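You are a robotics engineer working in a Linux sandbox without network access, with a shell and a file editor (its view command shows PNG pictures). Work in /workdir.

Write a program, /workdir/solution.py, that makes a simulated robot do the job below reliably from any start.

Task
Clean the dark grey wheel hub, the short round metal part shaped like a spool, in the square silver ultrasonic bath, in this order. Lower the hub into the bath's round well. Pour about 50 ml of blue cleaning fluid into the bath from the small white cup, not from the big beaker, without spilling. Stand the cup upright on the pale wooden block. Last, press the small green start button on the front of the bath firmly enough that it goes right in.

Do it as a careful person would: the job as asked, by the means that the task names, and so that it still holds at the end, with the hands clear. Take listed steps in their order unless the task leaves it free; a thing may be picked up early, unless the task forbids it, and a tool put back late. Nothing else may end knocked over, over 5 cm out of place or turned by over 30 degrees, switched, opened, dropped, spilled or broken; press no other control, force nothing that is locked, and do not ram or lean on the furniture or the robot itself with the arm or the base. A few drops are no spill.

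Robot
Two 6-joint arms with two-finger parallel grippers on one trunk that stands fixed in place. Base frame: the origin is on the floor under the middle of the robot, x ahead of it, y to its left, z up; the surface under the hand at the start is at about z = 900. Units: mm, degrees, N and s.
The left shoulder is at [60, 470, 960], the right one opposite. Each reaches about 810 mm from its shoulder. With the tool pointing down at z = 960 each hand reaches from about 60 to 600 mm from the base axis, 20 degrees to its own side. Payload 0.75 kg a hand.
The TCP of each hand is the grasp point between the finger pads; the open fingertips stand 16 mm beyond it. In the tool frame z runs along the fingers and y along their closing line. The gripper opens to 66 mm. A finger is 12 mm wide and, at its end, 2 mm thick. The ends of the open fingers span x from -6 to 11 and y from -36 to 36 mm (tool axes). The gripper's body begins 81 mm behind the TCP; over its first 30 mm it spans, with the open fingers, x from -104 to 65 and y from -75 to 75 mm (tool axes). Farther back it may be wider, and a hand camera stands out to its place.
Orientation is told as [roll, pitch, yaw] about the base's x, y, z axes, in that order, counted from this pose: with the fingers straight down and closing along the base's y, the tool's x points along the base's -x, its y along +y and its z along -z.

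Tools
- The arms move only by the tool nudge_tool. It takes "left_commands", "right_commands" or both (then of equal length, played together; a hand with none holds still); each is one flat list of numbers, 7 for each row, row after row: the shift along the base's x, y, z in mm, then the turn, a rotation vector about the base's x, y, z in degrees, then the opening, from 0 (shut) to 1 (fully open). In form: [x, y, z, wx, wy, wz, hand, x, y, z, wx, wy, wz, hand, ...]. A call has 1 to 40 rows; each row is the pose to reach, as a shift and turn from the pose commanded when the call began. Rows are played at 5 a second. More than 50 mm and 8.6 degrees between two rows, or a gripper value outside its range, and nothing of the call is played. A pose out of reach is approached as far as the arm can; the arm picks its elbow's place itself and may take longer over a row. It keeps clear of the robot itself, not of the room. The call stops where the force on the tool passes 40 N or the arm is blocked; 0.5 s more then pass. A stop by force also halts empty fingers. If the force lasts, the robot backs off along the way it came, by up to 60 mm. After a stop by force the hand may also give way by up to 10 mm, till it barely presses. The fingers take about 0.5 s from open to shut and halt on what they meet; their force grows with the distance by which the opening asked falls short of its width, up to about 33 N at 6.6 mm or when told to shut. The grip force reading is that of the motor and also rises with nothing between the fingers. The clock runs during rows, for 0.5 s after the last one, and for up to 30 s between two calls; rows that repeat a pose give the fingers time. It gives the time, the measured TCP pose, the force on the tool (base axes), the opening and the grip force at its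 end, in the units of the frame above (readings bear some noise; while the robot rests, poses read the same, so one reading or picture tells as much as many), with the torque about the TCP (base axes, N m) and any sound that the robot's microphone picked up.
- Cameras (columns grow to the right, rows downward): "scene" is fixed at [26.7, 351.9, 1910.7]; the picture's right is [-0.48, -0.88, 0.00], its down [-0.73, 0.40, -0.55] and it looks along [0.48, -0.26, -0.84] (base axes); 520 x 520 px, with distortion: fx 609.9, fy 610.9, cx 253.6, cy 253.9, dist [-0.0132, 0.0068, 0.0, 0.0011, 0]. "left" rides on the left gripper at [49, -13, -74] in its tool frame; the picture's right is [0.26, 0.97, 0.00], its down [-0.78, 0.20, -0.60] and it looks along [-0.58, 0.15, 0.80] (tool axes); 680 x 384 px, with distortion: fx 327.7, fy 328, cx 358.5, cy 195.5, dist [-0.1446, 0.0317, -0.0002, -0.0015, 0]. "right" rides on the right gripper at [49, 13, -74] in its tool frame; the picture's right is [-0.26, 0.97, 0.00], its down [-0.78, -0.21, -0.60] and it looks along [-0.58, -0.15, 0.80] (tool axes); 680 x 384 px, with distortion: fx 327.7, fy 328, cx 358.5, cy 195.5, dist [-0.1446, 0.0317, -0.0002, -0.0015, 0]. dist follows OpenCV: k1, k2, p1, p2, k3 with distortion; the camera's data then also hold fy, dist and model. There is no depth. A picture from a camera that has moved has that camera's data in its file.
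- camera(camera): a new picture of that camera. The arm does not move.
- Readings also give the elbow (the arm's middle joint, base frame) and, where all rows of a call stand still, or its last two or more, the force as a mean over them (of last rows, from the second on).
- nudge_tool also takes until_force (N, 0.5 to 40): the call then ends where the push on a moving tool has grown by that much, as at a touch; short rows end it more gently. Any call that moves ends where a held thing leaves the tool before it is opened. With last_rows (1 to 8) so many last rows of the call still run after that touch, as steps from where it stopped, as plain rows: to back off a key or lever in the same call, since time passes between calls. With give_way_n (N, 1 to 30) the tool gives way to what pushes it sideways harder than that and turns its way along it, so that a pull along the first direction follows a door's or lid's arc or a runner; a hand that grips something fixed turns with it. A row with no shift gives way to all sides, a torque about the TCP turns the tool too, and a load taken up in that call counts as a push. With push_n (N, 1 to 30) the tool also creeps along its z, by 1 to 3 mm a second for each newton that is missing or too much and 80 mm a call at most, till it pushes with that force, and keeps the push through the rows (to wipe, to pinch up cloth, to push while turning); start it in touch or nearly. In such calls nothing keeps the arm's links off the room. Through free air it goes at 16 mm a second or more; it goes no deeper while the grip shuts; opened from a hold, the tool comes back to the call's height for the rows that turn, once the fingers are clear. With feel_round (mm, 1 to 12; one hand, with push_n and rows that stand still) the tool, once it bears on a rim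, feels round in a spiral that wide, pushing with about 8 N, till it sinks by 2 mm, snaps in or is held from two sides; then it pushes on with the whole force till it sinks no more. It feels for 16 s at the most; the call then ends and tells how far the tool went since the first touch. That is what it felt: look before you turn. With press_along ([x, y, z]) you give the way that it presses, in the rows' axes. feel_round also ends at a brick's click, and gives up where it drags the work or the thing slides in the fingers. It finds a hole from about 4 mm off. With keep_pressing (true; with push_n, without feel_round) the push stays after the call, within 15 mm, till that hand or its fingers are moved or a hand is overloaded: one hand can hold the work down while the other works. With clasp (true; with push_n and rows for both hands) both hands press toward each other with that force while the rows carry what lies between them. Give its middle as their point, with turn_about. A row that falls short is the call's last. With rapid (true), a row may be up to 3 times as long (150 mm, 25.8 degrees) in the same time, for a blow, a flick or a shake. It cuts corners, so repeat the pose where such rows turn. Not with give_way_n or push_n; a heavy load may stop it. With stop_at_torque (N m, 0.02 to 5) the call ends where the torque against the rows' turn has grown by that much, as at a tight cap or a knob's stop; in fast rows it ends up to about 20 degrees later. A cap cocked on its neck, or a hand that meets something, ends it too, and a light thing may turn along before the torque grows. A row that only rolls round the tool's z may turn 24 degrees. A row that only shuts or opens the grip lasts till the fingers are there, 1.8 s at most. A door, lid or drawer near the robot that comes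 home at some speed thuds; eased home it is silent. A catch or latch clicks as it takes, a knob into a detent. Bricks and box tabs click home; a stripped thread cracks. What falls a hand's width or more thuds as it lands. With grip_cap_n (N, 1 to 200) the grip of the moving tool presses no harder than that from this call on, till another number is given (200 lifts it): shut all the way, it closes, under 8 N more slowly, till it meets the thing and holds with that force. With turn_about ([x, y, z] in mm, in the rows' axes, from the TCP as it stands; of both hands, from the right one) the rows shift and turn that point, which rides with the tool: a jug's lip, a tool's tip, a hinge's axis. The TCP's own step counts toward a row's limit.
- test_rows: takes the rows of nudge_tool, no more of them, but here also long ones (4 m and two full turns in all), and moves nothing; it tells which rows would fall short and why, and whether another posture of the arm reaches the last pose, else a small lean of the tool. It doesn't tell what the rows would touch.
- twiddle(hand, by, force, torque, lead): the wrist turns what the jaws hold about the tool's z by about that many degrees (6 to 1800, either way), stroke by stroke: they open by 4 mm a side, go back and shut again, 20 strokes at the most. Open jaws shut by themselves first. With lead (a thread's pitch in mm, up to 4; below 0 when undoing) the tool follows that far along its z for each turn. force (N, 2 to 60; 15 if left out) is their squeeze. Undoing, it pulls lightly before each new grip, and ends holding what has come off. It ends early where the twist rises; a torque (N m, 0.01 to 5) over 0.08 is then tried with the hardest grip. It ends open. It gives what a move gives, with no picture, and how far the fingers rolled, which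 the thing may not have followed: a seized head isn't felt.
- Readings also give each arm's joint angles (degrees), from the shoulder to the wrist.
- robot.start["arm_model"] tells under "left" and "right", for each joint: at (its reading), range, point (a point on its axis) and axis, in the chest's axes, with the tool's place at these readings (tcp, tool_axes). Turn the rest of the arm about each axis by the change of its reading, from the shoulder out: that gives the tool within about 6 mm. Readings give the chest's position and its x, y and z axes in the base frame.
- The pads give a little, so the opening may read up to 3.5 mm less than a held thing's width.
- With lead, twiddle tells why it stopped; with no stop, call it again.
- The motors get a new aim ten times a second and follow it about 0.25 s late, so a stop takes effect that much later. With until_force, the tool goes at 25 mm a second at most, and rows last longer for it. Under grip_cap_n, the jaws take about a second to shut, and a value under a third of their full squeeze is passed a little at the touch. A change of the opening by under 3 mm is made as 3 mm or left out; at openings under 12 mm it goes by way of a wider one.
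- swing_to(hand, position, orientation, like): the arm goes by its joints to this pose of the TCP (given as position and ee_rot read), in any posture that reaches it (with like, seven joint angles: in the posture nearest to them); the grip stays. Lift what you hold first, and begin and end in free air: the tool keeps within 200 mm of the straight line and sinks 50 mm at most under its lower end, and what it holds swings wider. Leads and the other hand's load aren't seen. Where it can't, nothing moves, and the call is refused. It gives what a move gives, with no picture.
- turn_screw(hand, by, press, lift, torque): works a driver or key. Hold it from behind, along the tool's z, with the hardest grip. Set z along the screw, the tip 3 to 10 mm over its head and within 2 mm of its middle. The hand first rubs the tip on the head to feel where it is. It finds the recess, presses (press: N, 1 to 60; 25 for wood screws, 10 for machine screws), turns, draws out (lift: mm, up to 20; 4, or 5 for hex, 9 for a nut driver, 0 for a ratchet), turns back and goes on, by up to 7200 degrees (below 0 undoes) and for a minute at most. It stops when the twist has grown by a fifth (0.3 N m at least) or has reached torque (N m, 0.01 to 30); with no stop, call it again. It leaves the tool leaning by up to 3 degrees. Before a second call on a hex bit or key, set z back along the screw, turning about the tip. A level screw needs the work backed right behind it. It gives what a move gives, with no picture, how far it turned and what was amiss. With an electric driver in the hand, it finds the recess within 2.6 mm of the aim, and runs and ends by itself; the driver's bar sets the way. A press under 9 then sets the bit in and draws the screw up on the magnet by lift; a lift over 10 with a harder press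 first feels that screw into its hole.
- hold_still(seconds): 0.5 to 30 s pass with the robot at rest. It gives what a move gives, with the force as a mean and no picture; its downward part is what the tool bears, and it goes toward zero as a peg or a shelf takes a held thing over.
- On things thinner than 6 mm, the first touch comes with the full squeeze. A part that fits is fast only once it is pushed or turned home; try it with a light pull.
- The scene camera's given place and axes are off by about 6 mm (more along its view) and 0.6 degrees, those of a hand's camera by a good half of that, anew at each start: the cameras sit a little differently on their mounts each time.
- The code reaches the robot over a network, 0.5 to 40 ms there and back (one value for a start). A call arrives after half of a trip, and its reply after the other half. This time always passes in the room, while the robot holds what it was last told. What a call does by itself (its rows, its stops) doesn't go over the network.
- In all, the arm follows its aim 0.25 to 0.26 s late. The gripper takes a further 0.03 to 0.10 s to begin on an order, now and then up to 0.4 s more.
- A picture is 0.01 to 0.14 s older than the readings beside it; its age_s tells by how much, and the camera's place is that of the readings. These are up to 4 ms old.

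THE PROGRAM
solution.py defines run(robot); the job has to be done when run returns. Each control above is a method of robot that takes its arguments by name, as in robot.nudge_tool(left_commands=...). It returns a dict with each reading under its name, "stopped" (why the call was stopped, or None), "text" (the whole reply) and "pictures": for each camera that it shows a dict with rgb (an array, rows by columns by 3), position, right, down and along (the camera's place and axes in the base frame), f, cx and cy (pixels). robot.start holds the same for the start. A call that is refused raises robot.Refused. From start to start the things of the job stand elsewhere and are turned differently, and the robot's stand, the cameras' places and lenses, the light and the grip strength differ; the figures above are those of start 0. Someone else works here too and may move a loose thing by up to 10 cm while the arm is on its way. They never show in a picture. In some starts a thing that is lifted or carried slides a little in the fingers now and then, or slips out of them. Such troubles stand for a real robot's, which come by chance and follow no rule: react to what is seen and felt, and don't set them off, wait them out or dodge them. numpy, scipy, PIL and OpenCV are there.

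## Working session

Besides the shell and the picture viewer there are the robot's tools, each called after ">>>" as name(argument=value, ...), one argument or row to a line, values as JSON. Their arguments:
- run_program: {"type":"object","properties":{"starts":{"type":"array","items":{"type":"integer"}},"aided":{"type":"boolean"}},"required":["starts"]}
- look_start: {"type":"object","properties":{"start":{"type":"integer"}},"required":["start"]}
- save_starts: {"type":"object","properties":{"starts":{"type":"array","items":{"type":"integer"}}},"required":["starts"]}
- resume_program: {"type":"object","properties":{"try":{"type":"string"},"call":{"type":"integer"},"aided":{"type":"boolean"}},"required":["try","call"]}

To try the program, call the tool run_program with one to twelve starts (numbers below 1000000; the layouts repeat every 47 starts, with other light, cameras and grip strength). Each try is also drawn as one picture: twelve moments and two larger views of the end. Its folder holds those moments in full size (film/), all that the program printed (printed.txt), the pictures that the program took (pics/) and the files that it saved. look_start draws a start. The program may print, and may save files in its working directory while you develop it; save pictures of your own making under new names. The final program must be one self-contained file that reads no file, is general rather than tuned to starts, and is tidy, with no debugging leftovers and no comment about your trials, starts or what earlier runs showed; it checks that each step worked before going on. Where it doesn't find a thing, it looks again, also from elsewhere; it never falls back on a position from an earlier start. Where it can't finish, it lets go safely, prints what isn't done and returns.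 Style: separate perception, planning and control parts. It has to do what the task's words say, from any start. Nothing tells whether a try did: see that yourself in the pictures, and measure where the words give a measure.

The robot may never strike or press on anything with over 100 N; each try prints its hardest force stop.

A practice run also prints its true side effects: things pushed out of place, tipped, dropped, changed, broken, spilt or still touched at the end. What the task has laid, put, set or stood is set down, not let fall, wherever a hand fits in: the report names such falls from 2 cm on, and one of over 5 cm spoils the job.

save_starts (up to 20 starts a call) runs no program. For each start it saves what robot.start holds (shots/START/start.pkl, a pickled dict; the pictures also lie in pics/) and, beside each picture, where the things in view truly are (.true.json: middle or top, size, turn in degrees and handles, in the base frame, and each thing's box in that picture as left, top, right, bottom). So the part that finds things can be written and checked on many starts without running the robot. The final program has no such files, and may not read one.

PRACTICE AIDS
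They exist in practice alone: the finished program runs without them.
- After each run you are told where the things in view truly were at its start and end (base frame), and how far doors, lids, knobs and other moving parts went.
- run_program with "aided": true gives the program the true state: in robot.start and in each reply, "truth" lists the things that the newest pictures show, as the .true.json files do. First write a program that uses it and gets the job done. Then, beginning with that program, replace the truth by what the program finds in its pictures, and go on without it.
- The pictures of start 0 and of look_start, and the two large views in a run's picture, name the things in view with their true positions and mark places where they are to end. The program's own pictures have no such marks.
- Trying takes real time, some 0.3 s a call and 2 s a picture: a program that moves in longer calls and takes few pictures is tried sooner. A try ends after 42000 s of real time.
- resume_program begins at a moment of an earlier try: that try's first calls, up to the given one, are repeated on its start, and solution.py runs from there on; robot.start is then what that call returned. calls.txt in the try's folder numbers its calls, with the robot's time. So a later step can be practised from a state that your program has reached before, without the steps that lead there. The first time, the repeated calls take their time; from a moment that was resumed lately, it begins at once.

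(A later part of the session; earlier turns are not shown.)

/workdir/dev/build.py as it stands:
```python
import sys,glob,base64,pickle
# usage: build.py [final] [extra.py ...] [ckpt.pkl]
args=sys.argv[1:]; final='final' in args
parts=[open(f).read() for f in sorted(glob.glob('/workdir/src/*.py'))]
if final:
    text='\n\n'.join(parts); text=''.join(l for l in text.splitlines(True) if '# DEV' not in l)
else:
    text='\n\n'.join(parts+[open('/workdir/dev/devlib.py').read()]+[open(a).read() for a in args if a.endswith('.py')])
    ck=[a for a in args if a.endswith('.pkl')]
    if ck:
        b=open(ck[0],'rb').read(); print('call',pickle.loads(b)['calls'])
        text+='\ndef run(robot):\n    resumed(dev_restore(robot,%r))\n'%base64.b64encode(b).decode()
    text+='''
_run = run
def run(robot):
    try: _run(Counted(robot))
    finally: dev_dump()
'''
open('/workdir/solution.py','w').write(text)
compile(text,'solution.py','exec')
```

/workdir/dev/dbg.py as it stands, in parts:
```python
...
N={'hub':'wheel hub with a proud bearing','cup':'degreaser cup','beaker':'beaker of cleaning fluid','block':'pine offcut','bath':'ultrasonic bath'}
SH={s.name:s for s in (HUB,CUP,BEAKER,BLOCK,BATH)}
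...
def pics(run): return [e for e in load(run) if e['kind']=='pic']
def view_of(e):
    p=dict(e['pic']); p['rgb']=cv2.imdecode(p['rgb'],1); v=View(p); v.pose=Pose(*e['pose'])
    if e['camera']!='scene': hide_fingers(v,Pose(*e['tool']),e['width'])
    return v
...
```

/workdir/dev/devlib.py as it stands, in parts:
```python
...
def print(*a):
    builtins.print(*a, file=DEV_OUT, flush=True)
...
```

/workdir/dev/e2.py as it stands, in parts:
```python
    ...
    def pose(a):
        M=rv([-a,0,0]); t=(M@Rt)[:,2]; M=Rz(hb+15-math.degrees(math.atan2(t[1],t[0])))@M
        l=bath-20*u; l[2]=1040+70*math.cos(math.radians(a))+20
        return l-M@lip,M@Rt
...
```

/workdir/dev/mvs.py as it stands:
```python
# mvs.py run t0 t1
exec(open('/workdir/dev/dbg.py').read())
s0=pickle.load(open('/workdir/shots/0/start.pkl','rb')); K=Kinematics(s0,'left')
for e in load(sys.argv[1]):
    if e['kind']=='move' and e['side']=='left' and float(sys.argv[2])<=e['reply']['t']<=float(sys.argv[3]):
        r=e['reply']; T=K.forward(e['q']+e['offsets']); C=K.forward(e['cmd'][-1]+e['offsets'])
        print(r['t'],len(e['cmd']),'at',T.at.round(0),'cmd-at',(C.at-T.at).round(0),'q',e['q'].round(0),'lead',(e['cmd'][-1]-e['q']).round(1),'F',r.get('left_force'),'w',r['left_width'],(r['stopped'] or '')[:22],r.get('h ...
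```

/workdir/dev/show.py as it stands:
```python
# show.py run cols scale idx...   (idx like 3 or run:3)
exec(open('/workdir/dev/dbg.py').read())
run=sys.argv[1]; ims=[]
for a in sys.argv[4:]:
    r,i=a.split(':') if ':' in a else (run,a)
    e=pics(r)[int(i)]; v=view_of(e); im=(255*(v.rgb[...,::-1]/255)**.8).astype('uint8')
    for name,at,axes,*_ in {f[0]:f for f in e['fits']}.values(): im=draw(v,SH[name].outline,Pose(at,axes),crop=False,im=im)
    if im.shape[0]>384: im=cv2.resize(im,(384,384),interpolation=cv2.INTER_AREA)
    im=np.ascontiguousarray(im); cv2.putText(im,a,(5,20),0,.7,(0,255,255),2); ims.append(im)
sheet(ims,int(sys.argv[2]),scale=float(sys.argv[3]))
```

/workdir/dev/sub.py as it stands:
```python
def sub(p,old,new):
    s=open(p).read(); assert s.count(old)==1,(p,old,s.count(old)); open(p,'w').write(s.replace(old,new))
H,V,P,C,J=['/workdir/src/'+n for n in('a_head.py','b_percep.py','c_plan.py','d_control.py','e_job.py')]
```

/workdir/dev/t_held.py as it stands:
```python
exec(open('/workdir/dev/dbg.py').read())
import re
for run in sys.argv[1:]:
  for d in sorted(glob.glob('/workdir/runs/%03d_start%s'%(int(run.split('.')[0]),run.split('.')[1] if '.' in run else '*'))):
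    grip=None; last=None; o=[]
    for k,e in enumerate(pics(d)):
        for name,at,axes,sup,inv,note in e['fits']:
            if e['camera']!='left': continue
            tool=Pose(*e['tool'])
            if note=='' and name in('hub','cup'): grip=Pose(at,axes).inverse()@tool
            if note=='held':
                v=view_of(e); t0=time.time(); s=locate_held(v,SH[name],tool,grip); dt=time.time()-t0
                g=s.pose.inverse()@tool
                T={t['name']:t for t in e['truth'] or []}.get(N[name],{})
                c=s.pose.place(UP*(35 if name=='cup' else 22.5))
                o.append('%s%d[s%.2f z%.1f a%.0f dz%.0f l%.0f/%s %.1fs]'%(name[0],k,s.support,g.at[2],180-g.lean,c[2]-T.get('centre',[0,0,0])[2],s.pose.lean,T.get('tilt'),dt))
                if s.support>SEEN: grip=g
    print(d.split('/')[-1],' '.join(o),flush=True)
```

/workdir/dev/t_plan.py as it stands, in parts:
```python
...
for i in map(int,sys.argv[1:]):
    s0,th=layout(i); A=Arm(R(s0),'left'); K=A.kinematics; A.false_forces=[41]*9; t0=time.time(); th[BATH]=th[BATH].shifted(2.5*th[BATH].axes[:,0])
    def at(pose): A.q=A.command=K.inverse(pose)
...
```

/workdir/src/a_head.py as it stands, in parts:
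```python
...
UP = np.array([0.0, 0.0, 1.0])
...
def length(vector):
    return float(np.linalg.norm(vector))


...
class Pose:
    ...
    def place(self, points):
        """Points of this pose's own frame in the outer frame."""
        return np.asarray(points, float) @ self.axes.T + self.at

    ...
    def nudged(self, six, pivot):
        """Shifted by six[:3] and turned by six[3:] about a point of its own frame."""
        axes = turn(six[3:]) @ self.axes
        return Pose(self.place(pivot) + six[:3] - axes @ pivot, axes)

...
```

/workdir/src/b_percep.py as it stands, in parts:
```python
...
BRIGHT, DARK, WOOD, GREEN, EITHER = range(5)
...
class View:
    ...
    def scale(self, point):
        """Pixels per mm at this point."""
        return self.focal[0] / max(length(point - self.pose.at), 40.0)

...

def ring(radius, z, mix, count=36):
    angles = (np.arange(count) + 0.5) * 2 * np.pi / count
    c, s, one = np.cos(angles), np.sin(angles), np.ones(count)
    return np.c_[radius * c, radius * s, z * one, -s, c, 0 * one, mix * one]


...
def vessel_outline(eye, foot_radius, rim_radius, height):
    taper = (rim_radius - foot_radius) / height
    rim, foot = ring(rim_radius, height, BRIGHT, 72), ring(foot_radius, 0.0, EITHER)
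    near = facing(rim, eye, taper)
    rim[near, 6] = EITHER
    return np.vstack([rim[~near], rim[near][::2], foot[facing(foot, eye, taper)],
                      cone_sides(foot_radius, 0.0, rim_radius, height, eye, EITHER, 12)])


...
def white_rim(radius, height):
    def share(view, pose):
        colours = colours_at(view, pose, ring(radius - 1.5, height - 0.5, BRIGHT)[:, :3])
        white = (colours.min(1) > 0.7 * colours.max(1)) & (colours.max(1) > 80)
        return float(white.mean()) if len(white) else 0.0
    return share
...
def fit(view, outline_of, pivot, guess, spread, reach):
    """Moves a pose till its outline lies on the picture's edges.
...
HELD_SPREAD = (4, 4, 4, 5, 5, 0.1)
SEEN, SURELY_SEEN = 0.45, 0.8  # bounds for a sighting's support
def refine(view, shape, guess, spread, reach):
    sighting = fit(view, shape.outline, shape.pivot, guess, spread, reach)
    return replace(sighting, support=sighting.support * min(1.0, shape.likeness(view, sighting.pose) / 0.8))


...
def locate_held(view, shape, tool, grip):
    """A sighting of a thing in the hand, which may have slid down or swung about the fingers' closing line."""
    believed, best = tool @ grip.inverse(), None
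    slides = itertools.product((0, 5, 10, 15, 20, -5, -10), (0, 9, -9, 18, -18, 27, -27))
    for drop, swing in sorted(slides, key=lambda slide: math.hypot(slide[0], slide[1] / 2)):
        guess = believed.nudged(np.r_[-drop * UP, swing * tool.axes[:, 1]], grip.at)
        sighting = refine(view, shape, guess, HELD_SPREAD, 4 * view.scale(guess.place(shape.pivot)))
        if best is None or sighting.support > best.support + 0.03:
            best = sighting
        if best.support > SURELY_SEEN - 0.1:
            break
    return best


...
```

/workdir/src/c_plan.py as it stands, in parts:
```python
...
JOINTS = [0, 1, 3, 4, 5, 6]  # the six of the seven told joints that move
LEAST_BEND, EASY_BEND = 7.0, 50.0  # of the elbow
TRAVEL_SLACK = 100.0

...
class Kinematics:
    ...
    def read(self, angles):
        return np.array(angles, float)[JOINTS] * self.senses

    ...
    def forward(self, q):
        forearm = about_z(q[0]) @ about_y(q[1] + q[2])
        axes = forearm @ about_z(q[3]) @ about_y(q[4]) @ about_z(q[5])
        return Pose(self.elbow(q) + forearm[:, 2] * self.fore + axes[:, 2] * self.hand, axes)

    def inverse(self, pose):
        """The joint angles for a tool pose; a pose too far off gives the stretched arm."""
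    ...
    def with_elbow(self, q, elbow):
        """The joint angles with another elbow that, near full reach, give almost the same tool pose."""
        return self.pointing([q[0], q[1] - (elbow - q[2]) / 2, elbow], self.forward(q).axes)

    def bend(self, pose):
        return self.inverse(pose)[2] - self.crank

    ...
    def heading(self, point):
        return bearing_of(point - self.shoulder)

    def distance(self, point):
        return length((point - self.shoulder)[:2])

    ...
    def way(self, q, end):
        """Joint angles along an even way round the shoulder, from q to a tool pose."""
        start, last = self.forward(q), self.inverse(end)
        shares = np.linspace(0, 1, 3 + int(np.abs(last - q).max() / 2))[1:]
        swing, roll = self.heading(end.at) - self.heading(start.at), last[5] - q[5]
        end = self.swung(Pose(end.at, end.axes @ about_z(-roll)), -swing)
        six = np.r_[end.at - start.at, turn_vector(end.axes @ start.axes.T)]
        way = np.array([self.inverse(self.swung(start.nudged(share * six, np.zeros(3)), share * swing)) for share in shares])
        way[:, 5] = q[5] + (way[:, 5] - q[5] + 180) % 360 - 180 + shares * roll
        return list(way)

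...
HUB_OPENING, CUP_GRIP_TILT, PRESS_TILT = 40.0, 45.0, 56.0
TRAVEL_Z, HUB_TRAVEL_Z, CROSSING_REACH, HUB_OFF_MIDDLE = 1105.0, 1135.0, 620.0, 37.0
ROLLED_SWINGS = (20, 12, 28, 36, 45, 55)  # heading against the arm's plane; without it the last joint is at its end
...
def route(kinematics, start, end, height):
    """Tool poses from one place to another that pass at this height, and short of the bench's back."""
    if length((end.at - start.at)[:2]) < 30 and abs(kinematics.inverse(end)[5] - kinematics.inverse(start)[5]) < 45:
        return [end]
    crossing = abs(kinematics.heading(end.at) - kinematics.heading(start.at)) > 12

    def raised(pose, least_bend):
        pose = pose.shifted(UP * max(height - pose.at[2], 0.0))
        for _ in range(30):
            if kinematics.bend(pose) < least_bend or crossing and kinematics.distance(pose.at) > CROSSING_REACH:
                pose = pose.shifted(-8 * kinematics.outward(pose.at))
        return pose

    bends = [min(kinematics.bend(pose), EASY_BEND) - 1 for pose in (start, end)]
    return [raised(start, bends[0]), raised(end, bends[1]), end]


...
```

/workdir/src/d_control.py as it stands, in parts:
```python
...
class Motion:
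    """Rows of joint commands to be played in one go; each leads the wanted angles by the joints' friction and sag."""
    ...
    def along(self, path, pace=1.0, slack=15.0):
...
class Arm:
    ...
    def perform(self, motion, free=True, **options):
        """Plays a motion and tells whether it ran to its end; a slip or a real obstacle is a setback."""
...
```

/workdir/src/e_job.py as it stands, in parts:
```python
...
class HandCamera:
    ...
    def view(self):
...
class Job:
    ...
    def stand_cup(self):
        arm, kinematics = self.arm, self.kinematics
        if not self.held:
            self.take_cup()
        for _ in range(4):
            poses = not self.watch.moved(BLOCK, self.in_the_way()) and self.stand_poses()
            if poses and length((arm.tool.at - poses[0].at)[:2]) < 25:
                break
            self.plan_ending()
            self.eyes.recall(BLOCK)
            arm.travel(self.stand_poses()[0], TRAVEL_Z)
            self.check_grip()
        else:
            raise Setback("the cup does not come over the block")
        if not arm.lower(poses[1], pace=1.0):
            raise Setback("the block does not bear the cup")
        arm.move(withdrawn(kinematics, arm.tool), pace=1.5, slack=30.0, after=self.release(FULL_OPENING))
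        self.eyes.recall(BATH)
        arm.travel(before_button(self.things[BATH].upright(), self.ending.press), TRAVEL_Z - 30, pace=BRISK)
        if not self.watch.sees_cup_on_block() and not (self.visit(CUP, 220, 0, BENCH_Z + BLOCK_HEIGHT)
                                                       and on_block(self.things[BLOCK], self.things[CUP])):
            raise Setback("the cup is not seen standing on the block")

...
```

View /workdir/viz/a.png

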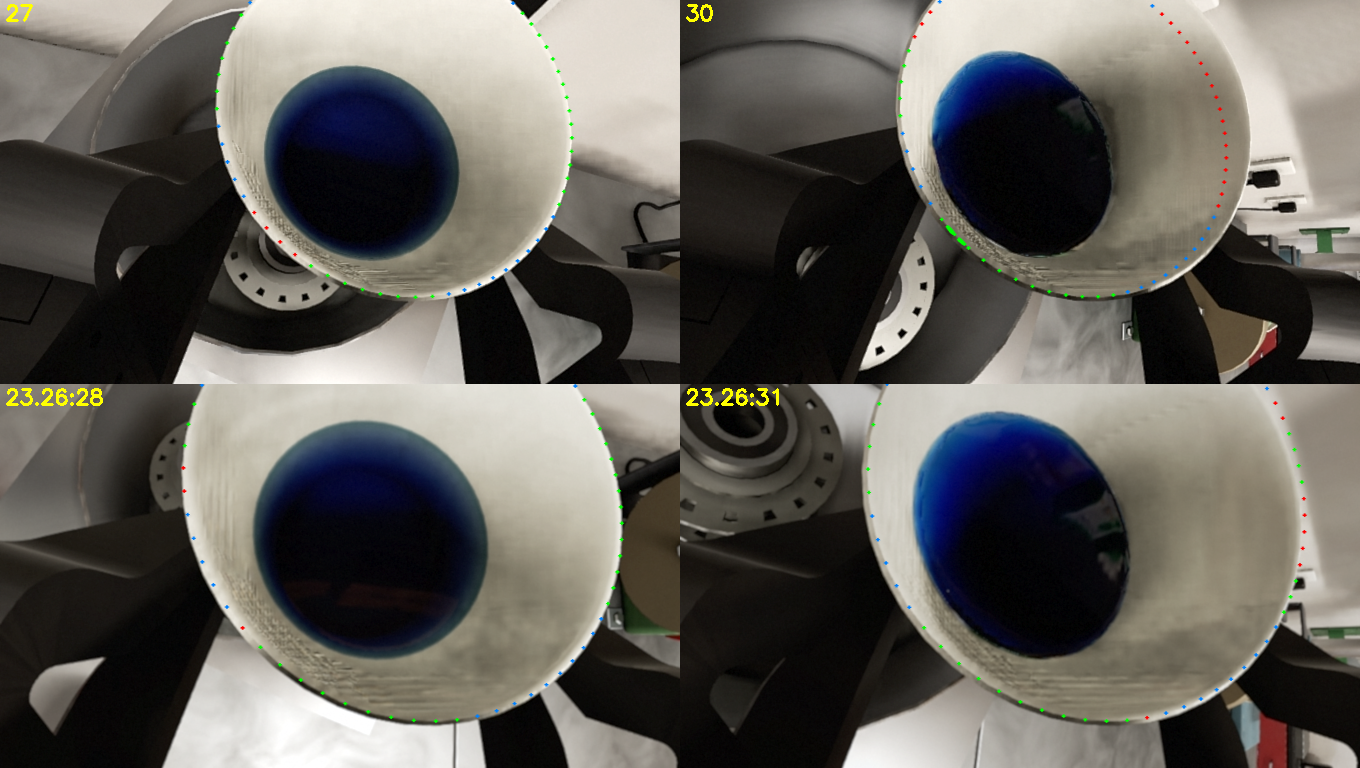

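```bash
cd /workdir && cat > dev/t_held2.py <<'E'
exec(open('/workdir/dev/dbg.py').read())
E=[];Z=[];S=[]
for run in sys.argv[1:]:
  for d in sorted(glob.glob('/workdir/runs/%03d_start%s'%(int(run.split('.')[0]),run.split('.')[1] if '.' in run else '*'))):
    grip=None; o=[]
    for k,e in enumerate(pics(d)):
        for name,at,axes,sup,inv,note in e['fits']:
            if e['camera']!='left' or name!='cup': continue
            tool=Pose(*e['tool'])
            if note=='': grip=Pose(at,axes).inverse()@tool
            if note=='held':
                v=view_of(e); s=locate_held(v,SH[name],tool,grip); g=s.pose.inverse()@tool
                T={t['name']:t for t in e['truth'] or []}.get(N[name],{})
                c=s.pose.place(UP*35); dz=c[2]-T['centre'][2]; Z.append(dz); S.append(s.support)
                if T.get('tilt',0)>20: E.append(s.pose.lean-T['tilt'])
                o.append('%d[%.2f z%.1f a%.0f dz%.0f l%.0f/%s]'%(k,s.support,g.at[2],180-g.lean,dz,s.pose.lean,T.get('tilt')))
                if s.support>SEEN: grip=g
    if len(sys.argv)==2: print(d.split('/')[-1],' '.join(o),flush=True)
print('lean err',np.round(E,1),'sd %.2f'%np.std(E),'dz sd %.2f'%np.std(Z),'min sup',np.sort(S)[:6].round(2))
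E
python3 dev/t_held2.py 20 21 22 23; python3 - <<'E'
exec(open('dev/sub.py').read())
sub(V,"""    rim[near, 6] = EITHER
""","""    rim[near | (length(eye) < 2.2 * height), 6] = EITHER  # from close by its shaded edge shows
""")
E
python3 dev/t_held2.py 20 21 22 23; python3 - <<'E'
exec(open('dev/sub.py').read())
sub(V,"""    believed, best = tool @ grip.inverse(), None
""","""    believed = tool @ grip.inverse()
    best = refine(view, shape, believed, np.divide(HELD_SPREAD, 8), 3)
""")
sub(V,"""        guess = believed.nudged(np.r_[-drop * UP, swing * tool.axes[:, 1]], grip.at)
        sighting = refine(view, shape, guess, HELD_SPREAD, 4 * view.scale(guess.place(shape.pivot)))
        if best is None or sighting.support > best.support + 0.03:
            best = sighting
        if best.support > SURELY_SEEN - 0.1:
            break
""","""        if best.support > SURELY_SEEN - 0.05:
            break
        guess = believed.nudged(np.r_[-drop * UP, swing * tool.axes[:, 1]], grip.at)
        sighting = refine(view, shape, guess, HELD_SPREAD, 4 * view.scale(guess.place(shape.pivot)))
        if sighting.support > best.support + 0.03:
            best = sighting
""")
E
python3 dev/t_held2.py 20 21 22 23;  python3 dev/t_held2.py 23
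```

```text
lean err [-0.9  2.3 -3.7 -0.4 -1.  -1.4  1.7 -0.7  0.1  2.8  0.  -1.1  1.  -0.2  0.   2.1 -1.7 -0.5  0.  -7.2  1.5 -0.3] sd 2.08 dz sd 3.86 min sup [0.23 0.35 0.41 0.48 0.5  0.53]
lean err [-0.1  2.2 -4.5 -1.2 -1.1 -4.6  2.   2.2 -0.3  1.9  0.8 -1.   1.  -1.5  0.   2.1 -2.7  0.1 -0.8 -0.8  1.4  0.8] sd 1.92 dz sd 4.66 min sup [0.26 0.41 0.43 0.52 0.69 0.71]
lean err [ 0.3 -0.3 -4.5 -0.4 -1.1 -1.1  1.8 -1.  -1.  -0.7  0.1  0.1  1.6 -2.6 -0.   2.2 -1.7 -0.6 -1.  -0.7  2.1 -0.7] sd 1.49 dz sd 4.66 min sup [0.22 0.33 0.41 0.65 0.71 0.75]
023_start0 26[0.96 z18.9 a44 dz-1 l1/1] 27[0.96 z18.9 a44 dz-1 l1/1] 28[1.00 z18.9 a44 dz2 l6/6] 31[0.96 z19.0 a44 dz3 l30/30] 32[0.82 z16.6 a41 dz4 l4/4]
023_start15 26[0.89 z27.6 a44 dz-1 l2/1] 27[0.95 z27.4 a44 dz0 l2/1] 28[0.94 z27.4 a44 dz10 l4/2] 31[1.00 z27.4 a44 dz10 l28/26] 32[0.99 z27.4 a44 dz3 l0/1]
023_start2 32[0.93 z25.4 a44 dz1 l3/1] 33[1.00 z25.4 a44 dz1 l3/1] 34[0.96 z25.3 a44 dz0 l0/2] 37[0.91 z25.2 a44 dz2 l35/37] 38[0.89 z25.3 a44 dz-3 l0/2]
023_start22 32[0.96 z25.4 a45 dz-0 l1/1] 33[0.98 z25.4 a45 dz-0 l1/1] 34[1.00 z25.4 a45 dz-0 l0/1] 37[0.98 z25.4 a45 dz-2 l28/29] 38[0.96 z25.4 a45 dz-1 l1/1]
023_start26 26[0.81 z25.2 a45 dz-1 l1/1] 27[0.81 z25.2 a45 dz-1 l1/1] 28[0.97 z25.5 a45 dz1 l2/2] 31[0.89 z26.3 a44 dz-0 l33/34] 32[0.93 z25.4 a44 dz-0 l1/2]
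023_start34 25[0.98 z25.7 a44 dz-0 l1/0] 26[0.97 z25.7 a44 dz-0 l1/0] 27[0.97 z25.6 a44 dz3 l10/10] 30[0.89 z25.9 a44 dz3 l34/35] 31[0.91 z22.9 a44 dz1 l10/10]
023_start6 26[0.91 z26.4 a42 dz-0 l2/1] 27[0.88 z26.5 a42 dz-0 l2/1] 28[0.91 z26.2 a42 dz1 l13/10] 31[0.98 z26.1 a42 dz1 l38/36] 32[0.99 z26.2 a42 dz-1 l16/14]
023_start7 32[1.00 z26.8 a44 dz-1 l1/1] 33[1.00 z26.8 a44 dz-1 l1/1] 34[0.97 z26.8 a44 dz2 l0/2] 37[0.65 z26.8 a44 dz1 l28/29] 38[1.00 z26.8 a44 dz-1 l2/2]
lean err [-0.   2.2 -1.7 -0.6 -1.  -0.7  2.1 -0.7] sd 1.36 dz sd 2.63 min sup [0.65 0.81 0.81 0.82 0.88 0.89]
```

```bash
cd /workdir && for r in 20 21 22; do python3 dev/t_held2.py $r | grep -E "\[0\.[0-6]|dz-?[0-9][0-9]|dz-[6-9]"; done; python3 dev/t_held.py 21 22 23 | sed 's/ c[0-9]*\[[^]]*\]//g' | cut -c1-250
```

```text
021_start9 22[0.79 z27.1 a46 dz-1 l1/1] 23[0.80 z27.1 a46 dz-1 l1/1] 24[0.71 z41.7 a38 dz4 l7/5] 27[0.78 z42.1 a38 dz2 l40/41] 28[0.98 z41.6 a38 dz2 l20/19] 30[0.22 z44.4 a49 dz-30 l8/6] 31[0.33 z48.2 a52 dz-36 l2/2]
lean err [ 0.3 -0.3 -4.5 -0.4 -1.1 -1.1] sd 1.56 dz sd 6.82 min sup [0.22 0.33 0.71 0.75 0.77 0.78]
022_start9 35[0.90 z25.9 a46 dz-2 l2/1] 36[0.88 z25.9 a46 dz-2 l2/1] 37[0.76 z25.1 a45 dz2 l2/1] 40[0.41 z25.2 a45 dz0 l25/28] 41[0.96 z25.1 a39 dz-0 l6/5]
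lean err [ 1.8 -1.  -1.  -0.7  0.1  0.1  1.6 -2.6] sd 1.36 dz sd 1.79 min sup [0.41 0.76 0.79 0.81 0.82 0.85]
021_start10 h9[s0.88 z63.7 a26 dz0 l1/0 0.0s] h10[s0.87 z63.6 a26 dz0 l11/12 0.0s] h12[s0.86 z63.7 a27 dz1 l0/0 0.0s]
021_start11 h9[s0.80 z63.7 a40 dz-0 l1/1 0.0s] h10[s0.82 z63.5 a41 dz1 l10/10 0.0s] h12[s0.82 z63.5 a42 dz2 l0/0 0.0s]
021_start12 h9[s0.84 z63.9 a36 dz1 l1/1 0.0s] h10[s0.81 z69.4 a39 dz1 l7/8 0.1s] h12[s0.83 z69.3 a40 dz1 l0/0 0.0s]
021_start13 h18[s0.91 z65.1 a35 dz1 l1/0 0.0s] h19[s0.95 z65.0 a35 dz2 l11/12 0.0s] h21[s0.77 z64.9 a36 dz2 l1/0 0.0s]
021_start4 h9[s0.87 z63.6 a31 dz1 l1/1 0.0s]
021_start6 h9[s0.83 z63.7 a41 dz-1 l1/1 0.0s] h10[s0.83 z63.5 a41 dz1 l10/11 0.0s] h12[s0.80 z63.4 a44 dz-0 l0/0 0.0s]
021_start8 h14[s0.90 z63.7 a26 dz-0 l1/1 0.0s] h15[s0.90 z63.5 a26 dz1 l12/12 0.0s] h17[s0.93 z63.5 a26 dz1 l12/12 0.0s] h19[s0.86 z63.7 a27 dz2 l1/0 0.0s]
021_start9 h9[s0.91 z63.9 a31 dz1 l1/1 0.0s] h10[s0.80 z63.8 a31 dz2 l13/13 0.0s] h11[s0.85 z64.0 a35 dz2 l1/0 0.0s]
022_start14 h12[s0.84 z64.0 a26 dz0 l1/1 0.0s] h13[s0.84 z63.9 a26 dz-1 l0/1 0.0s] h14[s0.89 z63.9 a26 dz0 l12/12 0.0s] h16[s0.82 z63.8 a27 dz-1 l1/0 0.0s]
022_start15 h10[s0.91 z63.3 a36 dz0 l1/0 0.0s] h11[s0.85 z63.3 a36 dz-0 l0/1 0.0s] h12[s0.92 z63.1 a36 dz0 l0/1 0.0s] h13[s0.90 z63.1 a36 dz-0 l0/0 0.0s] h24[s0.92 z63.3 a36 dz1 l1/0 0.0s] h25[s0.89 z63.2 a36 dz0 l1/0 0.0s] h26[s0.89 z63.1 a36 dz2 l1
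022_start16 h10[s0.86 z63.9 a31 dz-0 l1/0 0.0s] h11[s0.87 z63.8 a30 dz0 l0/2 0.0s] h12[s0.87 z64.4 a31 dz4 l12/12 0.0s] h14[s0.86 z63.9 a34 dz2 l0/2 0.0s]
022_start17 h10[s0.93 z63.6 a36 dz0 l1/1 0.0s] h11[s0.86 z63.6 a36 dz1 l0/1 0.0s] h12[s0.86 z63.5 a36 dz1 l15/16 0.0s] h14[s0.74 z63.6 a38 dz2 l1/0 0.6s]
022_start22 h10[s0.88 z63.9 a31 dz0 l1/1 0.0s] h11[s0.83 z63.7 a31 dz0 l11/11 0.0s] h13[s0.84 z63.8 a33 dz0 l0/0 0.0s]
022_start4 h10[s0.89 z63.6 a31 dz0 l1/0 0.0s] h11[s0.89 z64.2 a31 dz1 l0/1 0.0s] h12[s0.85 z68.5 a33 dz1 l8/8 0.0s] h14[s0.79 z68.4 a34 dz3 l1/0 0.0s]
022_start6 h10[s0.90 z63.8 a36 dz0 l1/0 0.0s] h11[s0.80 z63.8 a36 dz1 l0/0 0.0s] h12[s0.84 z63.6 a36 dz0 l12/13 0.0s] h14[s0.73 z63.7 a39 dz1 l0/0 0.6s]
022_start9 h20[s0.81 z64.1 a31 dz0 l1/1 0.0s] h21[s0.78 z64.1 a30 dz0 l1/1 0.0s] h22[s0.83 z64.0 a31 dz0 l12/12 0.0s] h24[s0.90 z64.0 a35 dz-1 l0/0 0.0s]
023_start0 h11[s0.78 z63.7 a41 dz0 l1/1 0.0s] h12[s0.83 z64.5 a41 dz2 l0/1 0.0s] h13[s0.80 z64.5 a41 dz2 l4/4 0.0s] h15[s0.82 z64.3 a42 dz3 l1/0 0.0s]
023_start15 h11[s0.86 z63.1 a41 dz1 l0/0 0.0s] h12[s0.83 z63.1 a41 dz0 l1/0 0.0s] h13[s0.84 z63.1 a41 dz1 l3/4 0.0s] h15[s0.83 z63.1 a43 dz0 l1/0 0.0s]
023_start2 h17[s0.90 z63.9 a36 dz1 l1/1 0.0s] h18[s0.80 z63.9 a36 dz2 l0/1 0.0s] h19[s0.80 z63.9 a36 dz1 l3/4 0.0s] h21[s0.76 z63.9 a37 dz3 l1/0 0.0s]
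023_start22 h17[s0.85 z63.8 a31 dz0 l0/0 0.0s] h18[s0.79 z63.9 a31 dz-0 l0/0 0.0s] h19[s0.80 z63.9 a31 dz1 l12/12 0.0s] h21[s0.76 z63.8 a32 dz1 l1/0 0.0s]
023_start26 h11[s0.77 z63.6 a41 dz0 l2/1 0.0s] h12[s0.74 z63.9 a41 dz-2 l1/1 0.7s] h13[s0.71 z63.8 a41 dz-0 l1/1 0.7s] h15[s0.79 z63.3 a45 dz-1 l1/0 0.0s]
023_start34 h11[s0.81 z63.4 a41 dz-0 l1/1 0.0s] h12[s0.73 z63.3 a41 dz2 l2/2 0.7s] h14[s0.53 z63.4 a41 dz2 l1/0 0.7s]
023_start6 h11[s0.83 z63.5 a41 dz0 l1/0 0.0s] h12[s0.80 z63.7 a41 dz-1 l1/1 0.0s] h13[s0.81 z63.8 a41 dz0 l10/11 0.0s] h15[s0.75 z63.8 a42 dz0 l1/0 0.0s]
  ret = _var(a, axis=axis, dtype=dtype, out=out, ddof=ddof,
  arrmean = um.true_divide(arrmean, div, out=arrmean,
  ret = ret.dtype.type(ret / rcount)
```

```bash
cd /workdir && python3 - <<'E'
exec(open('dev/sub.py').read())
sub(V,"(0, 5, 10, 15, 20, -5, -10)","range(-10, 36, 5)")
E
python3 dev/t_held2.py 21.9; python3 dev/mvs.py 23.6 38 60 | cut -c1-220; cat dev/rows.py; python3 dev/show.py 21.9 2 0.8 30 31 22.9:40 23.7:37
```

```text
021_start9 22[0.79 z27.1 a46 dz-1 l1/1] 23[0.80 z27.1 a46 dz-1 l1/1] 24[0.71 z41.7 a38 dz4 l7/5] 27[0.78 z42.1 a38 dz2 l40/41] 28[0.98 z41.6 a38 dz2 l20/19] 30[0.22 z44.4 a49 dz-30 l8/6] 31[0.33 z48.2 a52 dz-36 l2/2]
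lean err [-1.1] sd 0.00 dz sd 15.68 min sup [0.22 0.33 0.71 0.78 0.79 0.8 ]
38.3 15 at [445. 102. 988.] cmd-at [ 4. -2. 12.] q [-54.  19.  87.  41.  52. -70.] lead [ 0.  -0.3 -1.2  0.7  0.3 -0.4] F [-11.3, 16.0, -6.9] w 31.0  
42.4 17 at [ 594.   57. 1131.] cmd-at [ 2.  1. 12.] q [-38.  40.  30.   5.  58.  -5.] lead [ 0.1 -0.2 -1.3  0.2 -0.3 -0.3] F [4.7, -4.9, 7.3] w 31.0  
43.7 21 at [ 592.   58. 1123.] cmd-at [ 15.  18. -59.] q [-38.  39.  32.   5.  58.  -4.] lead [  0.    3.5   2.1   7.6   2.1 -12.6] F [-9.7, 8.2, -5.2] w 31.0 stopped in row 3 (left 
44.5 1 at [ 592.   57. 1121.] cmd-at [-3.  2. 23.] q [-38.  39.  32.   5.  57.  -4.] lead [-0.1 -1.3 -1.  -0.   0.  -0.2] F [13.2, -11.0, 8.0] w 31.0  
45.9 13 at [ 588.   58. 1132.] cmd-at [ 20.  17. -67.] q [-41.  39.  32.  14.  59. -18.] lead [ 2.5  3.9  2.6 -1.3  0.5  0.9] F [6.3, -5.4, 3.3] w 31.0 stopped in row 5 (left 
46.6 1 at [ 588.   58. 1132.] cmd-at [-3.  1. 21.] q [-41.  39.  32.  14.  59. -18.] lead [-0.1 -1.3 -0.6 -0.2 -0.5  0.2] F [7.3, -6.6, 5.1] w 31.0  
49.4 11 at [ 606.   75. 1052.] cmd-at [ 1.  1. 12.] q [-39.  43.  35.  12.  60. -17.] lead [ 0.1 -0.6 -0.5  0.2 -0.1 -0.2] F [-4.2, 2.4, -0.2] w 31.0  
50.7 4 at [ 610.   76. 1038.] cmd-at [0. 1. 2.] q [-38.  44.  37.  14.  58. -18.] lead [ 0.  -0.4  0.7  0.5 -0.5 -0.8] F [7.8, -8.8, 11.4] w 30.7  
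52.1 3 at [ 611.   76. 1051.] cmd-at [-1. -0. 13.] q [-38.  44.  35.  14.  58. -18.] lead [-0.1 -1.5  1.2  0.3 -1.3 -0.5] F [-7.5, 4.4, -0.4] w 43.8  
54.2 10 at [ 593.   59. 1114.] cmd-at [-12.   4.  61.] q [-41.  40.  33.  16.  58. -21.] lead [-0.5 -4.8 -0.   0.6 -1.8 -1. ] F [16.7, -14.0, 11.3] w 43.8 stopped in row 8 (left 
54.9 1 at [ 593.   59. 1117.] cmd-at [-3.  2. 22.] q [-41.  40.  33.  16.  58. -21.] lead [-0.1 -1.5 -0.3  0.3 -0.5 -0.4] F [-17.0, 14.9, -12.1] w 43.8  
56.9 7 at [ 589.   58. 1139.] cmd-at [-8.  4. 36.] q [-42.  38.  32.  16.  57. -21.] lead [-0.2 -3.3  0.8  0.5 -1.3 -0.6] F [15.1, -12.7, 4.7] w 43.8  
# rows.py run t0 t1 : commanded rows of the calls
exec(open('/workdir/dev/dbg.py').read())
s0=pickle.load(open('/workdir/shots/0/start.pkl','rb')); K=Kinematics(s0,'left'); print('crank',K.crank)
for e in load(sys.argv[1]):
    if e['kind']=='move' and e['side']=='left' and float(sys.argv[2])<=e['reply']['t']<=float(sys.argv[3]):
        r=e['reply']; print(r['t'],'q',e['q'].round(2),'sag',e['sag'].round(2),'fr',e['friction'].round(2),'F',r.get('left_force'),(r['stopped'] or '')[:18])
        for c in e['cmd'][:int(sys.argv[4]) if len(sys.argv)>4 else 99]: print('      ',c.round(2),K.forward(c).at.round(0))
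```

View /workdir/viz/a.png

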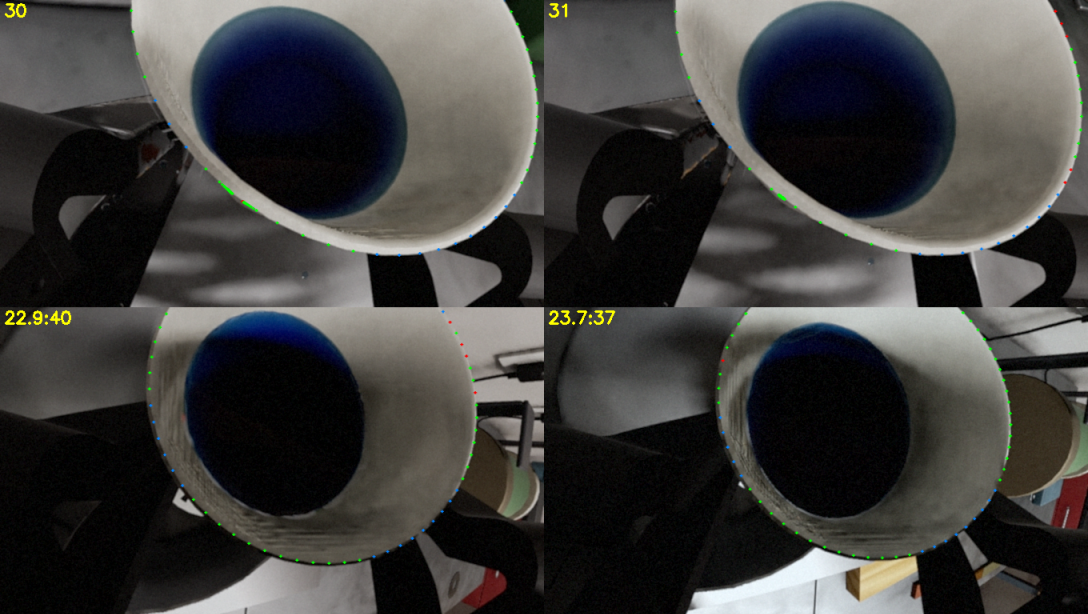

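```bash
cd /workdir && python3 - <<'E'
exec(open('dev/sub.py').read())
sub(V,"range(-10, 36, 5)","range(-15, 26, 5)")
sub(V,"best = refine(view, shape, believed, np.divide(HELD_SPREAD, 8), 3)","best = fit(view, shape.outline, shape.pivot, believed, np.divide(HELD_SPREAD, 8), 3)")
sub(V,"sighting = refine(view, shape, guess, HELD_SPREAD, 4 *","sighting = fit(view, shape.outline, shape.pivot, guess, HELD_SPREAD, 4 *")
E
python3 dev/t_held2.py 20 21 22 23; python3 dev/t_held2.py 21.9; python3 dev/t_held2.py 22.9;  python3 dev/rows.py 23.6 43 47 8; python3 dev/rows.py 23.6 52 55 10
```

```text
lean err [ 0.3 -0.3 -4.7 -0.4 -1.1 -1.1  1.8 -1.  -1.  -0.7  0.1  0.1  1.6 -1.3 -0.   2.2 -1.7 -0.6 -1.  -0.7  2.1 -0.7] sd 1.46 dz sd 4.88 min sup [0.68 0.7  0.77 0.78 0.79 0.79]
021_start9 22[0.79 z27.1 a46 dz-1 l1/1] 23[0.80 z27.1 a46 dz-1 l1/1] 24[0.93 z41.7 a38 dz4 l7/5] 27[0.88 z42.1 a38 dz2 l40/41] 28[0.98 z41.6 a38 dz2 l20/19] 30[0.68 z48.1 a51 dz-34 l6/6] 31[0.70 z48.5 a49 dz-37 l4/2]
lean err [-1.1] sd 0.00 dz sd 16.53 min sup [0.68 0.7  0.79 0.8  0.88 0.93]
022_start9 35[0.90 z25.9 a46 dz-2 l2/1] 36[0.88 z25.9 a46 dz-2 l2/1] 37[0.78 z25.5 a45 dz2 l1/1] 40[0.90 z25.3 a44 dz0 l27/28] 41[0.95 z25.1 a39 dz-0 l6/5]
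lean err [-1.3] sd 0.00 dz sd 1.24 min sup [0.78 0.88 0.9  0.9  0.95]
crank 11.221929538577225
43.7 q [-38.5  39.2  32.    5.1  57.6  -4.3] sag [-0.06 -1.32 -0.63 -0.22 -0.49  0.12] fr [0.2  0.76 0.58 0.44 0.22 0.44] F [-9.7, 8.2, -5.2] stopped in row 3 (
       [-38.36  36.7   28.8    4.48  59.05  -3.91] [ 589.   68. 1176.]
       [-38.36  36.7   28.8    4.48  59.05  -3.91] [ 589.   68. 1176.]
       [-38.36  36.7   28.8    4.48  59.05  -3.91] [ 589.   68. 1176.]
       [-39.42  37.68  30.57   7.88  57.66  -8.57] [ 593.   62. 1156.]
       [-40.07  37.68  31.57  10.41  56.75 -12.36] [ 594.   61. 1152.]
       [-40.07  37.68  31.57  10.41  56.75 -12.36] [ 594.   61. 1152.]
       [-40.07  37.68  31.57  10.41  56.75 -12.36] [ 594.   61. 1152.]
       [-40.07  35.56  30.81   9.41  58.31 -11.25] [ 584.   65. 1178.]
44.5 q [-38.5  39.2  32.4   4.9  57.1  -4. ] sag [-0.06 -1.32 -0.63 -0.22 -0.49  0.12] fr [0.2  0.76 0.58 0.44 0.22 0.44] F [13.2, -11.0, 8.0] 
       [-38.56  37.88  31.37   4.88  57.11  -4.18] [ 595.   62. 1148.]
45.9 q [-41.   38.8  31.5  14.   58.7 -17.8] sag [-0.06 -1.32 -0.63 -0.22 -0.49  0.12] fr [0.2  0.76 0.58 0.44 0.22 0.44] F [6.3, -5.4, 3.3] stopped in row 5 (
       [-39.06  36.94  29.74   6.42  57.81  -6.35] [ 590.   64. 1170.]
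       [-40.35  36.18  29.06  11.23  59.06 -13.48] [ 586.   67. 1183.]
       [-41.39  35.56  29.47  14.94  59.82 -18.93] [ 582.   69. 1187.]
       [-41.39  35.56  29.47  14.94  59.82 -18.93] [ 582.   69. 1187.]
       [-41.39  35.56  29.47  14.94  59.82 -18.93] [ 582.   69. 1187.]
       [-41.66  37.39  31.1   15.97  59.28 -20.56] [ 588.   64. 1156.]
       [-41.17  38.13  31.62  14.97  59.78 -19.62] [ 590.   65. 1141.]
       [-40.77  39.18  32.2   14.57  59.94 -19.2 ] [ 595.   66. 1124.]
46.6 q [-41.   38.8  31.5  14.   58.7 -17.9] sag [-0.06 -1.32 -0.63 -0.22 -0.49  0.12] fr [0.2  0.76 0.58 0.44 0.22 0.44] F [7.3, -6.6, 5.1] 
       [-41.06  37.48  30.87  13.78  58.21 -17.68] [ 590.   62. 1158.]
crank 11.221929538577225
52.1 q [-38.5  43.5  35.   13.6  58.4 -17.5] sag [-0.1  -1.64 -0.63  0.35 -0.53 -0.38] fr [0.2  0.76 0.58 0.13 0.19 0.17] F [-7.5, 4.4, -0.4] 
       [-38.6   41.96  36.17  13.85  57.07 -17.98] [ 615.   78. 1068.]
       [-38.6   41.96  36.17  13.85  57.07 -17.98] [ 615.   78. 1068.]
       [-38.6   41.96  36.17  13.85  57.07 -17.98] [ 615.   78. 1068.]
54.2 q [-41.2  39.8  32.9  16.3  57.8 -20.9] sag [-0.1  -1.64 -0.63  0.35 -0.53 -0.38] fr [0.2  0.76 0.58 0.13 0.19 0.17] F [16.7, -14.0, 11.3] stopped in row 8 (
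       [-39.03  40.66  32.92  13.66  59.56 -18.08] [ 608.   78. 1101.]
       [-39.7   39.64  32.89  14.53  58.83 -18.91] [ 604.   74. 1116.]
       [-40.54  38.37  32.88  15.31  58.37 -19.96] [ 598.   69. 1133.]
       [-41.14  37.34  33.29  15.91  57.91 -20.75] [ 592.   66. 1143.]
       [-41.31  36.69  33.29  16.19  57.35 -21.07] [ 591.   66. 1152.]
       [-41.31  36.69  33.29  16.19  57.35 -21.07] [ 591.   66. 1152.]
       [-41.31  36.69  33.29  16.19  57.35 -21.07] [ 591.   66. 1152.]
       [-41.5   35.83  34.24  16.54  56.55 -21.51] [ 589.   65. 1158.]
       [-41.71  35.01  32.88  16.88  55.97 -21.88] [ 586.   65. 1180.]
       [-41.71  35.01  32.88  16.88  55.97 -21.88] [ 586.   65. 1180.]
54.9 q [-41.2  39.7  32.6  16.4  57.8 -20.9] sag [-0.1  -1.64 -0.63  0.35 -0.53 -0.38] fr [0.2  0.76 0.58 0.13 0.19 0.17] F [-17.0, 14.9, -12.1] 
       [-41.3   38.16  32.27  16.65  57.27 -21.28] [ 596.   63. 1144.]
```

```bash
cd /workdir && awk '/p28 /{f=1} f' runs/021_start9/out.txt | head -16 | cut -c1-170
```

```text
 p28 left cup held at [269.8  50.  986.9] lean 9.5 sup 0.30 view 0.49 true [274.0, 48.0, 1002.0] err [-4.  2. 33.]
     grip [-5.9 -2.4 20.5] tilt 56.7 width 60.2 t 103.2 pinch 0.0
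  fluid 52.7 cup lean 1.5 ('true', 19)
LEFT 52.7 poured 7.7 t 103.2
 p29 right block check at [274.3  45.2 900.1] lean 0.1 sup 0.73 view 0.95 true [272.0, 50.0, 917.0] err [ 2. -5.  0.]
 p29 right block search at [274.3  45.9 899.7] lean 0.2 sup 0.73 view 0.95 true [272.0, 50.0, 917.0] err [ 2. -4. -0.]
  lower 10.0 [ 1.4 -4.6 14.8] 105.1
  lower 18.0 [ 2.2 -4.8  4.9] 106.7
  lower 26.0 [ 2.8 -4.8 -6.2] 107.8
Setback: the block does not bear the cup
SETBACK 107.8 the block does not bear the cup
 p30 left cup held at [461.  115.2 934.2] lean 7.1 sup 0.98 view 0.51 true [457.0, 127.0, 966.0] err [  4. -12.   8.]
     grip [-4.4  2.  10.8] tilt 50.9 width 55.4 t 113.8 pinch 0.0
 p31 left cup held at [458.4 119.8 924. ] lean 0.3 sup 1.00 view 0.51 true [457.0, 128.0, 958.0] err [ 1. -8.  3.]
     grip [-4.5  2.2 10.9] tilt 50.7 width 55.4 t 115.2 pinch 0.0
  !! 116.8 {'stopped': 'stopped in row 5 (left hand): the force on the tool passed its limit at 45 N (the readings are from after the stop); the commanded pose is now the
```

```bash
cd /workdir && python3 - <<'E'
exec(open('dev/sub.py').read())
sub(V,"best = fit(view, shape.outline, shape.pivot, believed, np.divide(HELD_SPREAD, 8), 3)","best = refine(view, shape, believed, np.divide(HELD_SPREAD, 8), 3)")
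sub(V,"sighting = fit(view, shape.outline, shape.pivot, guess, HELD_SPREAD, 4 *","sighting = refine(view, shape, guess, HELD_SPREAD, 4 *")
sub(V,"""        white = (colours.min(1) > 0.7 * colours.max(1)) & (colours.max(1) > 80)
""","""        least = 35 if length(view.pose.at - pose.at) < HAND_SHADE else 80
        white = (colours.min(1) > 0.7 * colours.max(1)) & (colours.max(1) > least)
""")
sub(V,"""    rim[near | (length(eye) < 2.2 * height), 6] = EITHER  # from close by its shaded edge shows
""","""    rim[near | (length(eye) < HAND_SHADE), 6] = EITHER
""")
sub(V,"""def ring(radius, z, mix, count=36):""","""HAND_SHADE = 155.0  # a thing nearer than this to the hand's camera may lie in the hand's shade


def ring(radius, z, mix, count=36):""")
E
python3 dev/t_held2.py 20 21 22 23; python3 dev/t_held2.py 21.9
```

```text
lean err [ 0.3 -0.3 -4.7 -0.4 -1.1 -1.1  1.8 -1.  -1.  -0.7  0.1  0.1  1.6 -1.3 -0.   2.2 -1.7 -0.6 -1.  -0.7  2.1 -0.7] sd 1.46 dz sd 2.20 min sup [0.5  0.77 0.78 0.79 0.79 0.8 ]
021_start9 22[0.79 z27.1 a46 dz-1 l1/1] 23[0.80 z27.1 a46 dz-1 l1/1] 24[0.93 z41.7 a38 dz4 l7/5] 27[0.88 z42.1 a38 dz2 l40/41] 28[0.98 z41.6 a38 dz2 l20/19] 30[0.50 z24.0 a49 dz-10 l8/6] 31[1.00 z10.9 a51 dz1 l0/2]
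lean err [-1.1] sd 0.00 dz sd 4.14 min sup [0.5  0.79 0.8  0.88 0.93 0.98]
```

```bash
cd /workdir && sed -i 's/A.false_forces=\[41\]\*9/A.false_forces=[50]*9/' dev/t_plan.py && python3 dev/t_plan.py 6 13 36 4 35 39 | cut -d'|' -f2- && python3 - <<'E'
exec(open('dev/sub.py').read())
sub(P,'''    """Tool poses from one place to another that pass at this height, and short of the bench's back."""''','''    """Tool poses from one place to another that pass at this height, short of the bench's back or higher over it."""''')
sub(P,"""    crossing = abs(kinematics.heading(end.at) - kinematics.heading(start.at)) > 12
""","""    reach = np.inf
    if abs(kinematics.heading(end.at) - kinematics.heading(start.at)) > 12:
        reach = max(CROSSING_REACH, min(kinematics.distance(start.at), kinematics.distance(end.at)) - 25)
        height = max(height, np.interp(reach - CROSSING_REACH, (0, 40), (height, MACHINES_Z + 55)))
""")
sub(P,"""            if kinematics.bend(pose) < least_bend or crossing and kinematics.distance(pose.at) > CROSSING_REACH:
""","""            if kinematics.bend(pose) < least_bend or kinematics.distance(pose.at) > reach:
""")
sub(P,"TRAVEL_Z, HUB_TRAVEL_Z, CROSSING_REACH, HUB_OFF_MIDDLE = 1105.0, 1135.0, 620.0, 37.0","TRAVEL_Z, HUB_TRAVEL_Z, HUB_OFF_MIDDLE = 1105.0, 1135.0, 37.0\nCROSSING_REACH, MACHINES_Z = 620.0, 1110.0  # beyond this reach machines of this height may stand on the bench")
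sub(P,"""        start, last = self.forward(q), self.inverse(end)
""","""        start, last = self.forward(q), self.inverse(end)
        if max(q[2], last[2]) - self.crank < SLACK_BEND and abs(q[2] - last[2]) < 6:
            last = self.with_elbow(last, q[2])
            end = self.forward(last)
""")
sub(P,"LEAST_BEND, EASY_BEND = 7.0, 50.0  # of the elbow","LEAST_BEND, EASY_BEND = 7.0, 50.0  # of the elbow\nSLACK_BEND = 24.0  # below it, some degrees of the elbow hardly change the reach")
sub(C,"""        for _ in range(4):
            if self.perform((after or Motion(self)).along(path, pace, slack), free):
                return
""","""        stalls = 0
        for _ in range(10):
            before = self.tool
            if self.perform((after or Motion(self)).along(path, pace, slack), free):
                return
            stalls = stalls + 1 if length(self.tool.at - before.at) < 5 else 0
            if stalls > 3:
                break
""")
E
python3 dev/t_plan.py 6 13 36 4 35 39 | cut -d'|' -f2-
```

```text
 T60 b16 roll 11 73 c17 z1179 head 65 65 | [-32.  -7.] b12 ln6-9 3 | 6+43 c38 z1167 h0/56 | 25.0s cpu 0.1
 T50 b30 roll 14 65 c12 z1158 head 107 69 | [-17.  -0.] b15 ln3-6 3 | 9+43 c40 z1162 h-0/56 | 24.0s cpu 0.3
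 T55 b15 roll 12 65 c11 z1174 head 71 45 | [-17.  -0.] b30 ln0-3 3 | 9+31 c43 z1134 h0/56 | 21.6s cpu 0.3
 T45 b39 roll 12 58 c11 z1157 head 116 96 | [0. 8.] b14 ln4-7 3 | 10+51 c38 z1147 h0/56 | 24.4s cpu 0.3
 T55 b23 roll 13 74 c12 z1164 head 40 27 | [0. 0.] b22 ln0-3 3 | 9+32 c18 z1163 h44/56 | 23.6s cpu 0.3
 T55 b37 roll 13 42 c16 z1177 head 52 30 | [0. 0.] b37 ln0-3 3 | 9+27 c43 z1147 h0/56 | 16.2s cpu 0.3
 T60 b16 roll 11 38 c17 z1179 head 66 68 | [-32.  -7.] b12 ln6-9 5 | 9+42 c38 z1166 h0/56 | 18.8s cpu 0.1
 T50 b30 roll 14 44 c12 z1235 head 107 70 | [-17.  -0.] b15 ln3-6 5 | 9+43 c40 z1158 h-0/56 | 20.2s cpu 0.2
 T55 b15 roll 12 42 c13 z1255 head 71 45 | [-17.  -0.] b30 ln0-3 3 | 9+31 c43 z1134 h0/56 | 17.0s cpu 0.3
 T45 b39 roll 12 59 c11 z1156 head 116 96 | [0. 8.] b14 ln4-7 5 | 9+50 c39 z1147 h0/56 | 24.6s cpu 0.3
 T55 b23 roll 13 49 c13 z1176 head 40 24 | [0. 0.] b22 ln0-3 5 | 9+32 c18 z1160 h44/56 | 19.0s cpu 0.3
 T55 b37 roll 13 44 c16 z1183 head 52 31 | [0. 0.] b37 ln0-3 3 | 9+27 c43 z1147 h0/56 | 16.6s cpu 0.3
```

```bash
cd /workdir && (python3 dev/t_well.py 6 15 26 17 36 1 & python3 dev/t_plan.py 1 10 19 20 28 ; wait) | cut -c1-250; python3 dev/build.py
```

```text
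6 x629 d709 low 1 tilt 40 leans [11, 9, 7, 4, 2, 0] bends [15, 15, 15, 15, 15, 15] | n26 head 71 hand 48 load 20 z1221 | n8 head 71 hand -1 load 13 z1135 | n10 head 67 hand 7 load 14 z1146
 1 side -1 tilt 25 b50 ln0-14 room 18 16 | T45 b66 roll 15 47 c11 z1171 head 124 109 | [17. -0.] b28 ln0-3 3 | 9+32 c42 z1165 h0/56 | 18.2s cpu 0.3
15 x721 d692 low 2 tilt 40 leans [1, 8, 7, 5, 2, 0] bends [36, 36, 36, 36, 36, 36] | n14 head 32 hand 52 load 27 z1178 | n12 head 21 hand -2 load 10 z1137 | n12 head 20 hand 8 load 12 z1147
10 side  1 tilt 25 b36 ln0-13 room 18 11 | T45 b57 roll 12 33 c11 z1133 head 120 102 | [0. 0.] b47 ln0-3 3 | 9+25 c45 z1103 h0/56 | 14.0s cpu 0.3
26 x710 d716 low 1 tilt 40 leans [2, 8, 6, 5, 3, 1] bends [17, 17, 16, 16, 16, 17] | n27 head 31 hand 40 load 24 z1213 | n9 head 23 hand -1 load 12 z1137 | n12 head 22 hand 8 load 13 z1147
19 side  1 tilt 40 b12 ln1-12 room 8 10 | T55 b19 roll 13 46 c8 z1170 head 110 66 | [0. 8.] b70 ln0-0 3 | 6+19 c13 z1086 h-30/50 | 14.8s cpu 0.2
17 x686 d710 low 1 tilt 40 leans [6, 6, 7, 4, 2, 0] bends [14, 14, 14, 14, 14, 14] | n27 head 30 hand 29 load 21 z1221 | n11 head 29 hand -0 load 13 z1136 | n11 head 25 hand 7 load 14 z1145
36 x678 d702 low 1 tilt 40 leans [4, 3, 7, 4, 2, 0] bends [13, 13, 13, 13, 13, 13] | n26 head 32 hand 59 load 22 z1215 | n9 head 29 hand -1 load 13 z1137 | n12 head 28 hand 8 load 14 z1147
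1 x583 d569 low 2 tilt 25 leans [14, 11, 8, 5, 2, 0] bends [50, 50, 50, 50, 50, 50] | n10 head 80 hand 36 load 24 z1133 | n8 head 76 hand 10 load 13 z1136 | n8 head 73 hand 18 load 14 z1147
20 side -1 tilt 30 b34 ln0-6 room 15 11 | T45 b47 roll 12 58 c11 z1157 head 73 57 | [0. 0.] b23 ln0-3 5 | 9+34 c43 z1161 h0/56 | 21.2s cpu 0.3
28 side  1 tilt 35 b15 ln2-8 room 11 11 | T50 b29 roll 12 40 c11 z1169 head 90 63 | [0. 0.] b54 ln0-0 3 | 6+20 c44 z1079 h0/56 | 13.8s cpu 0.3
```

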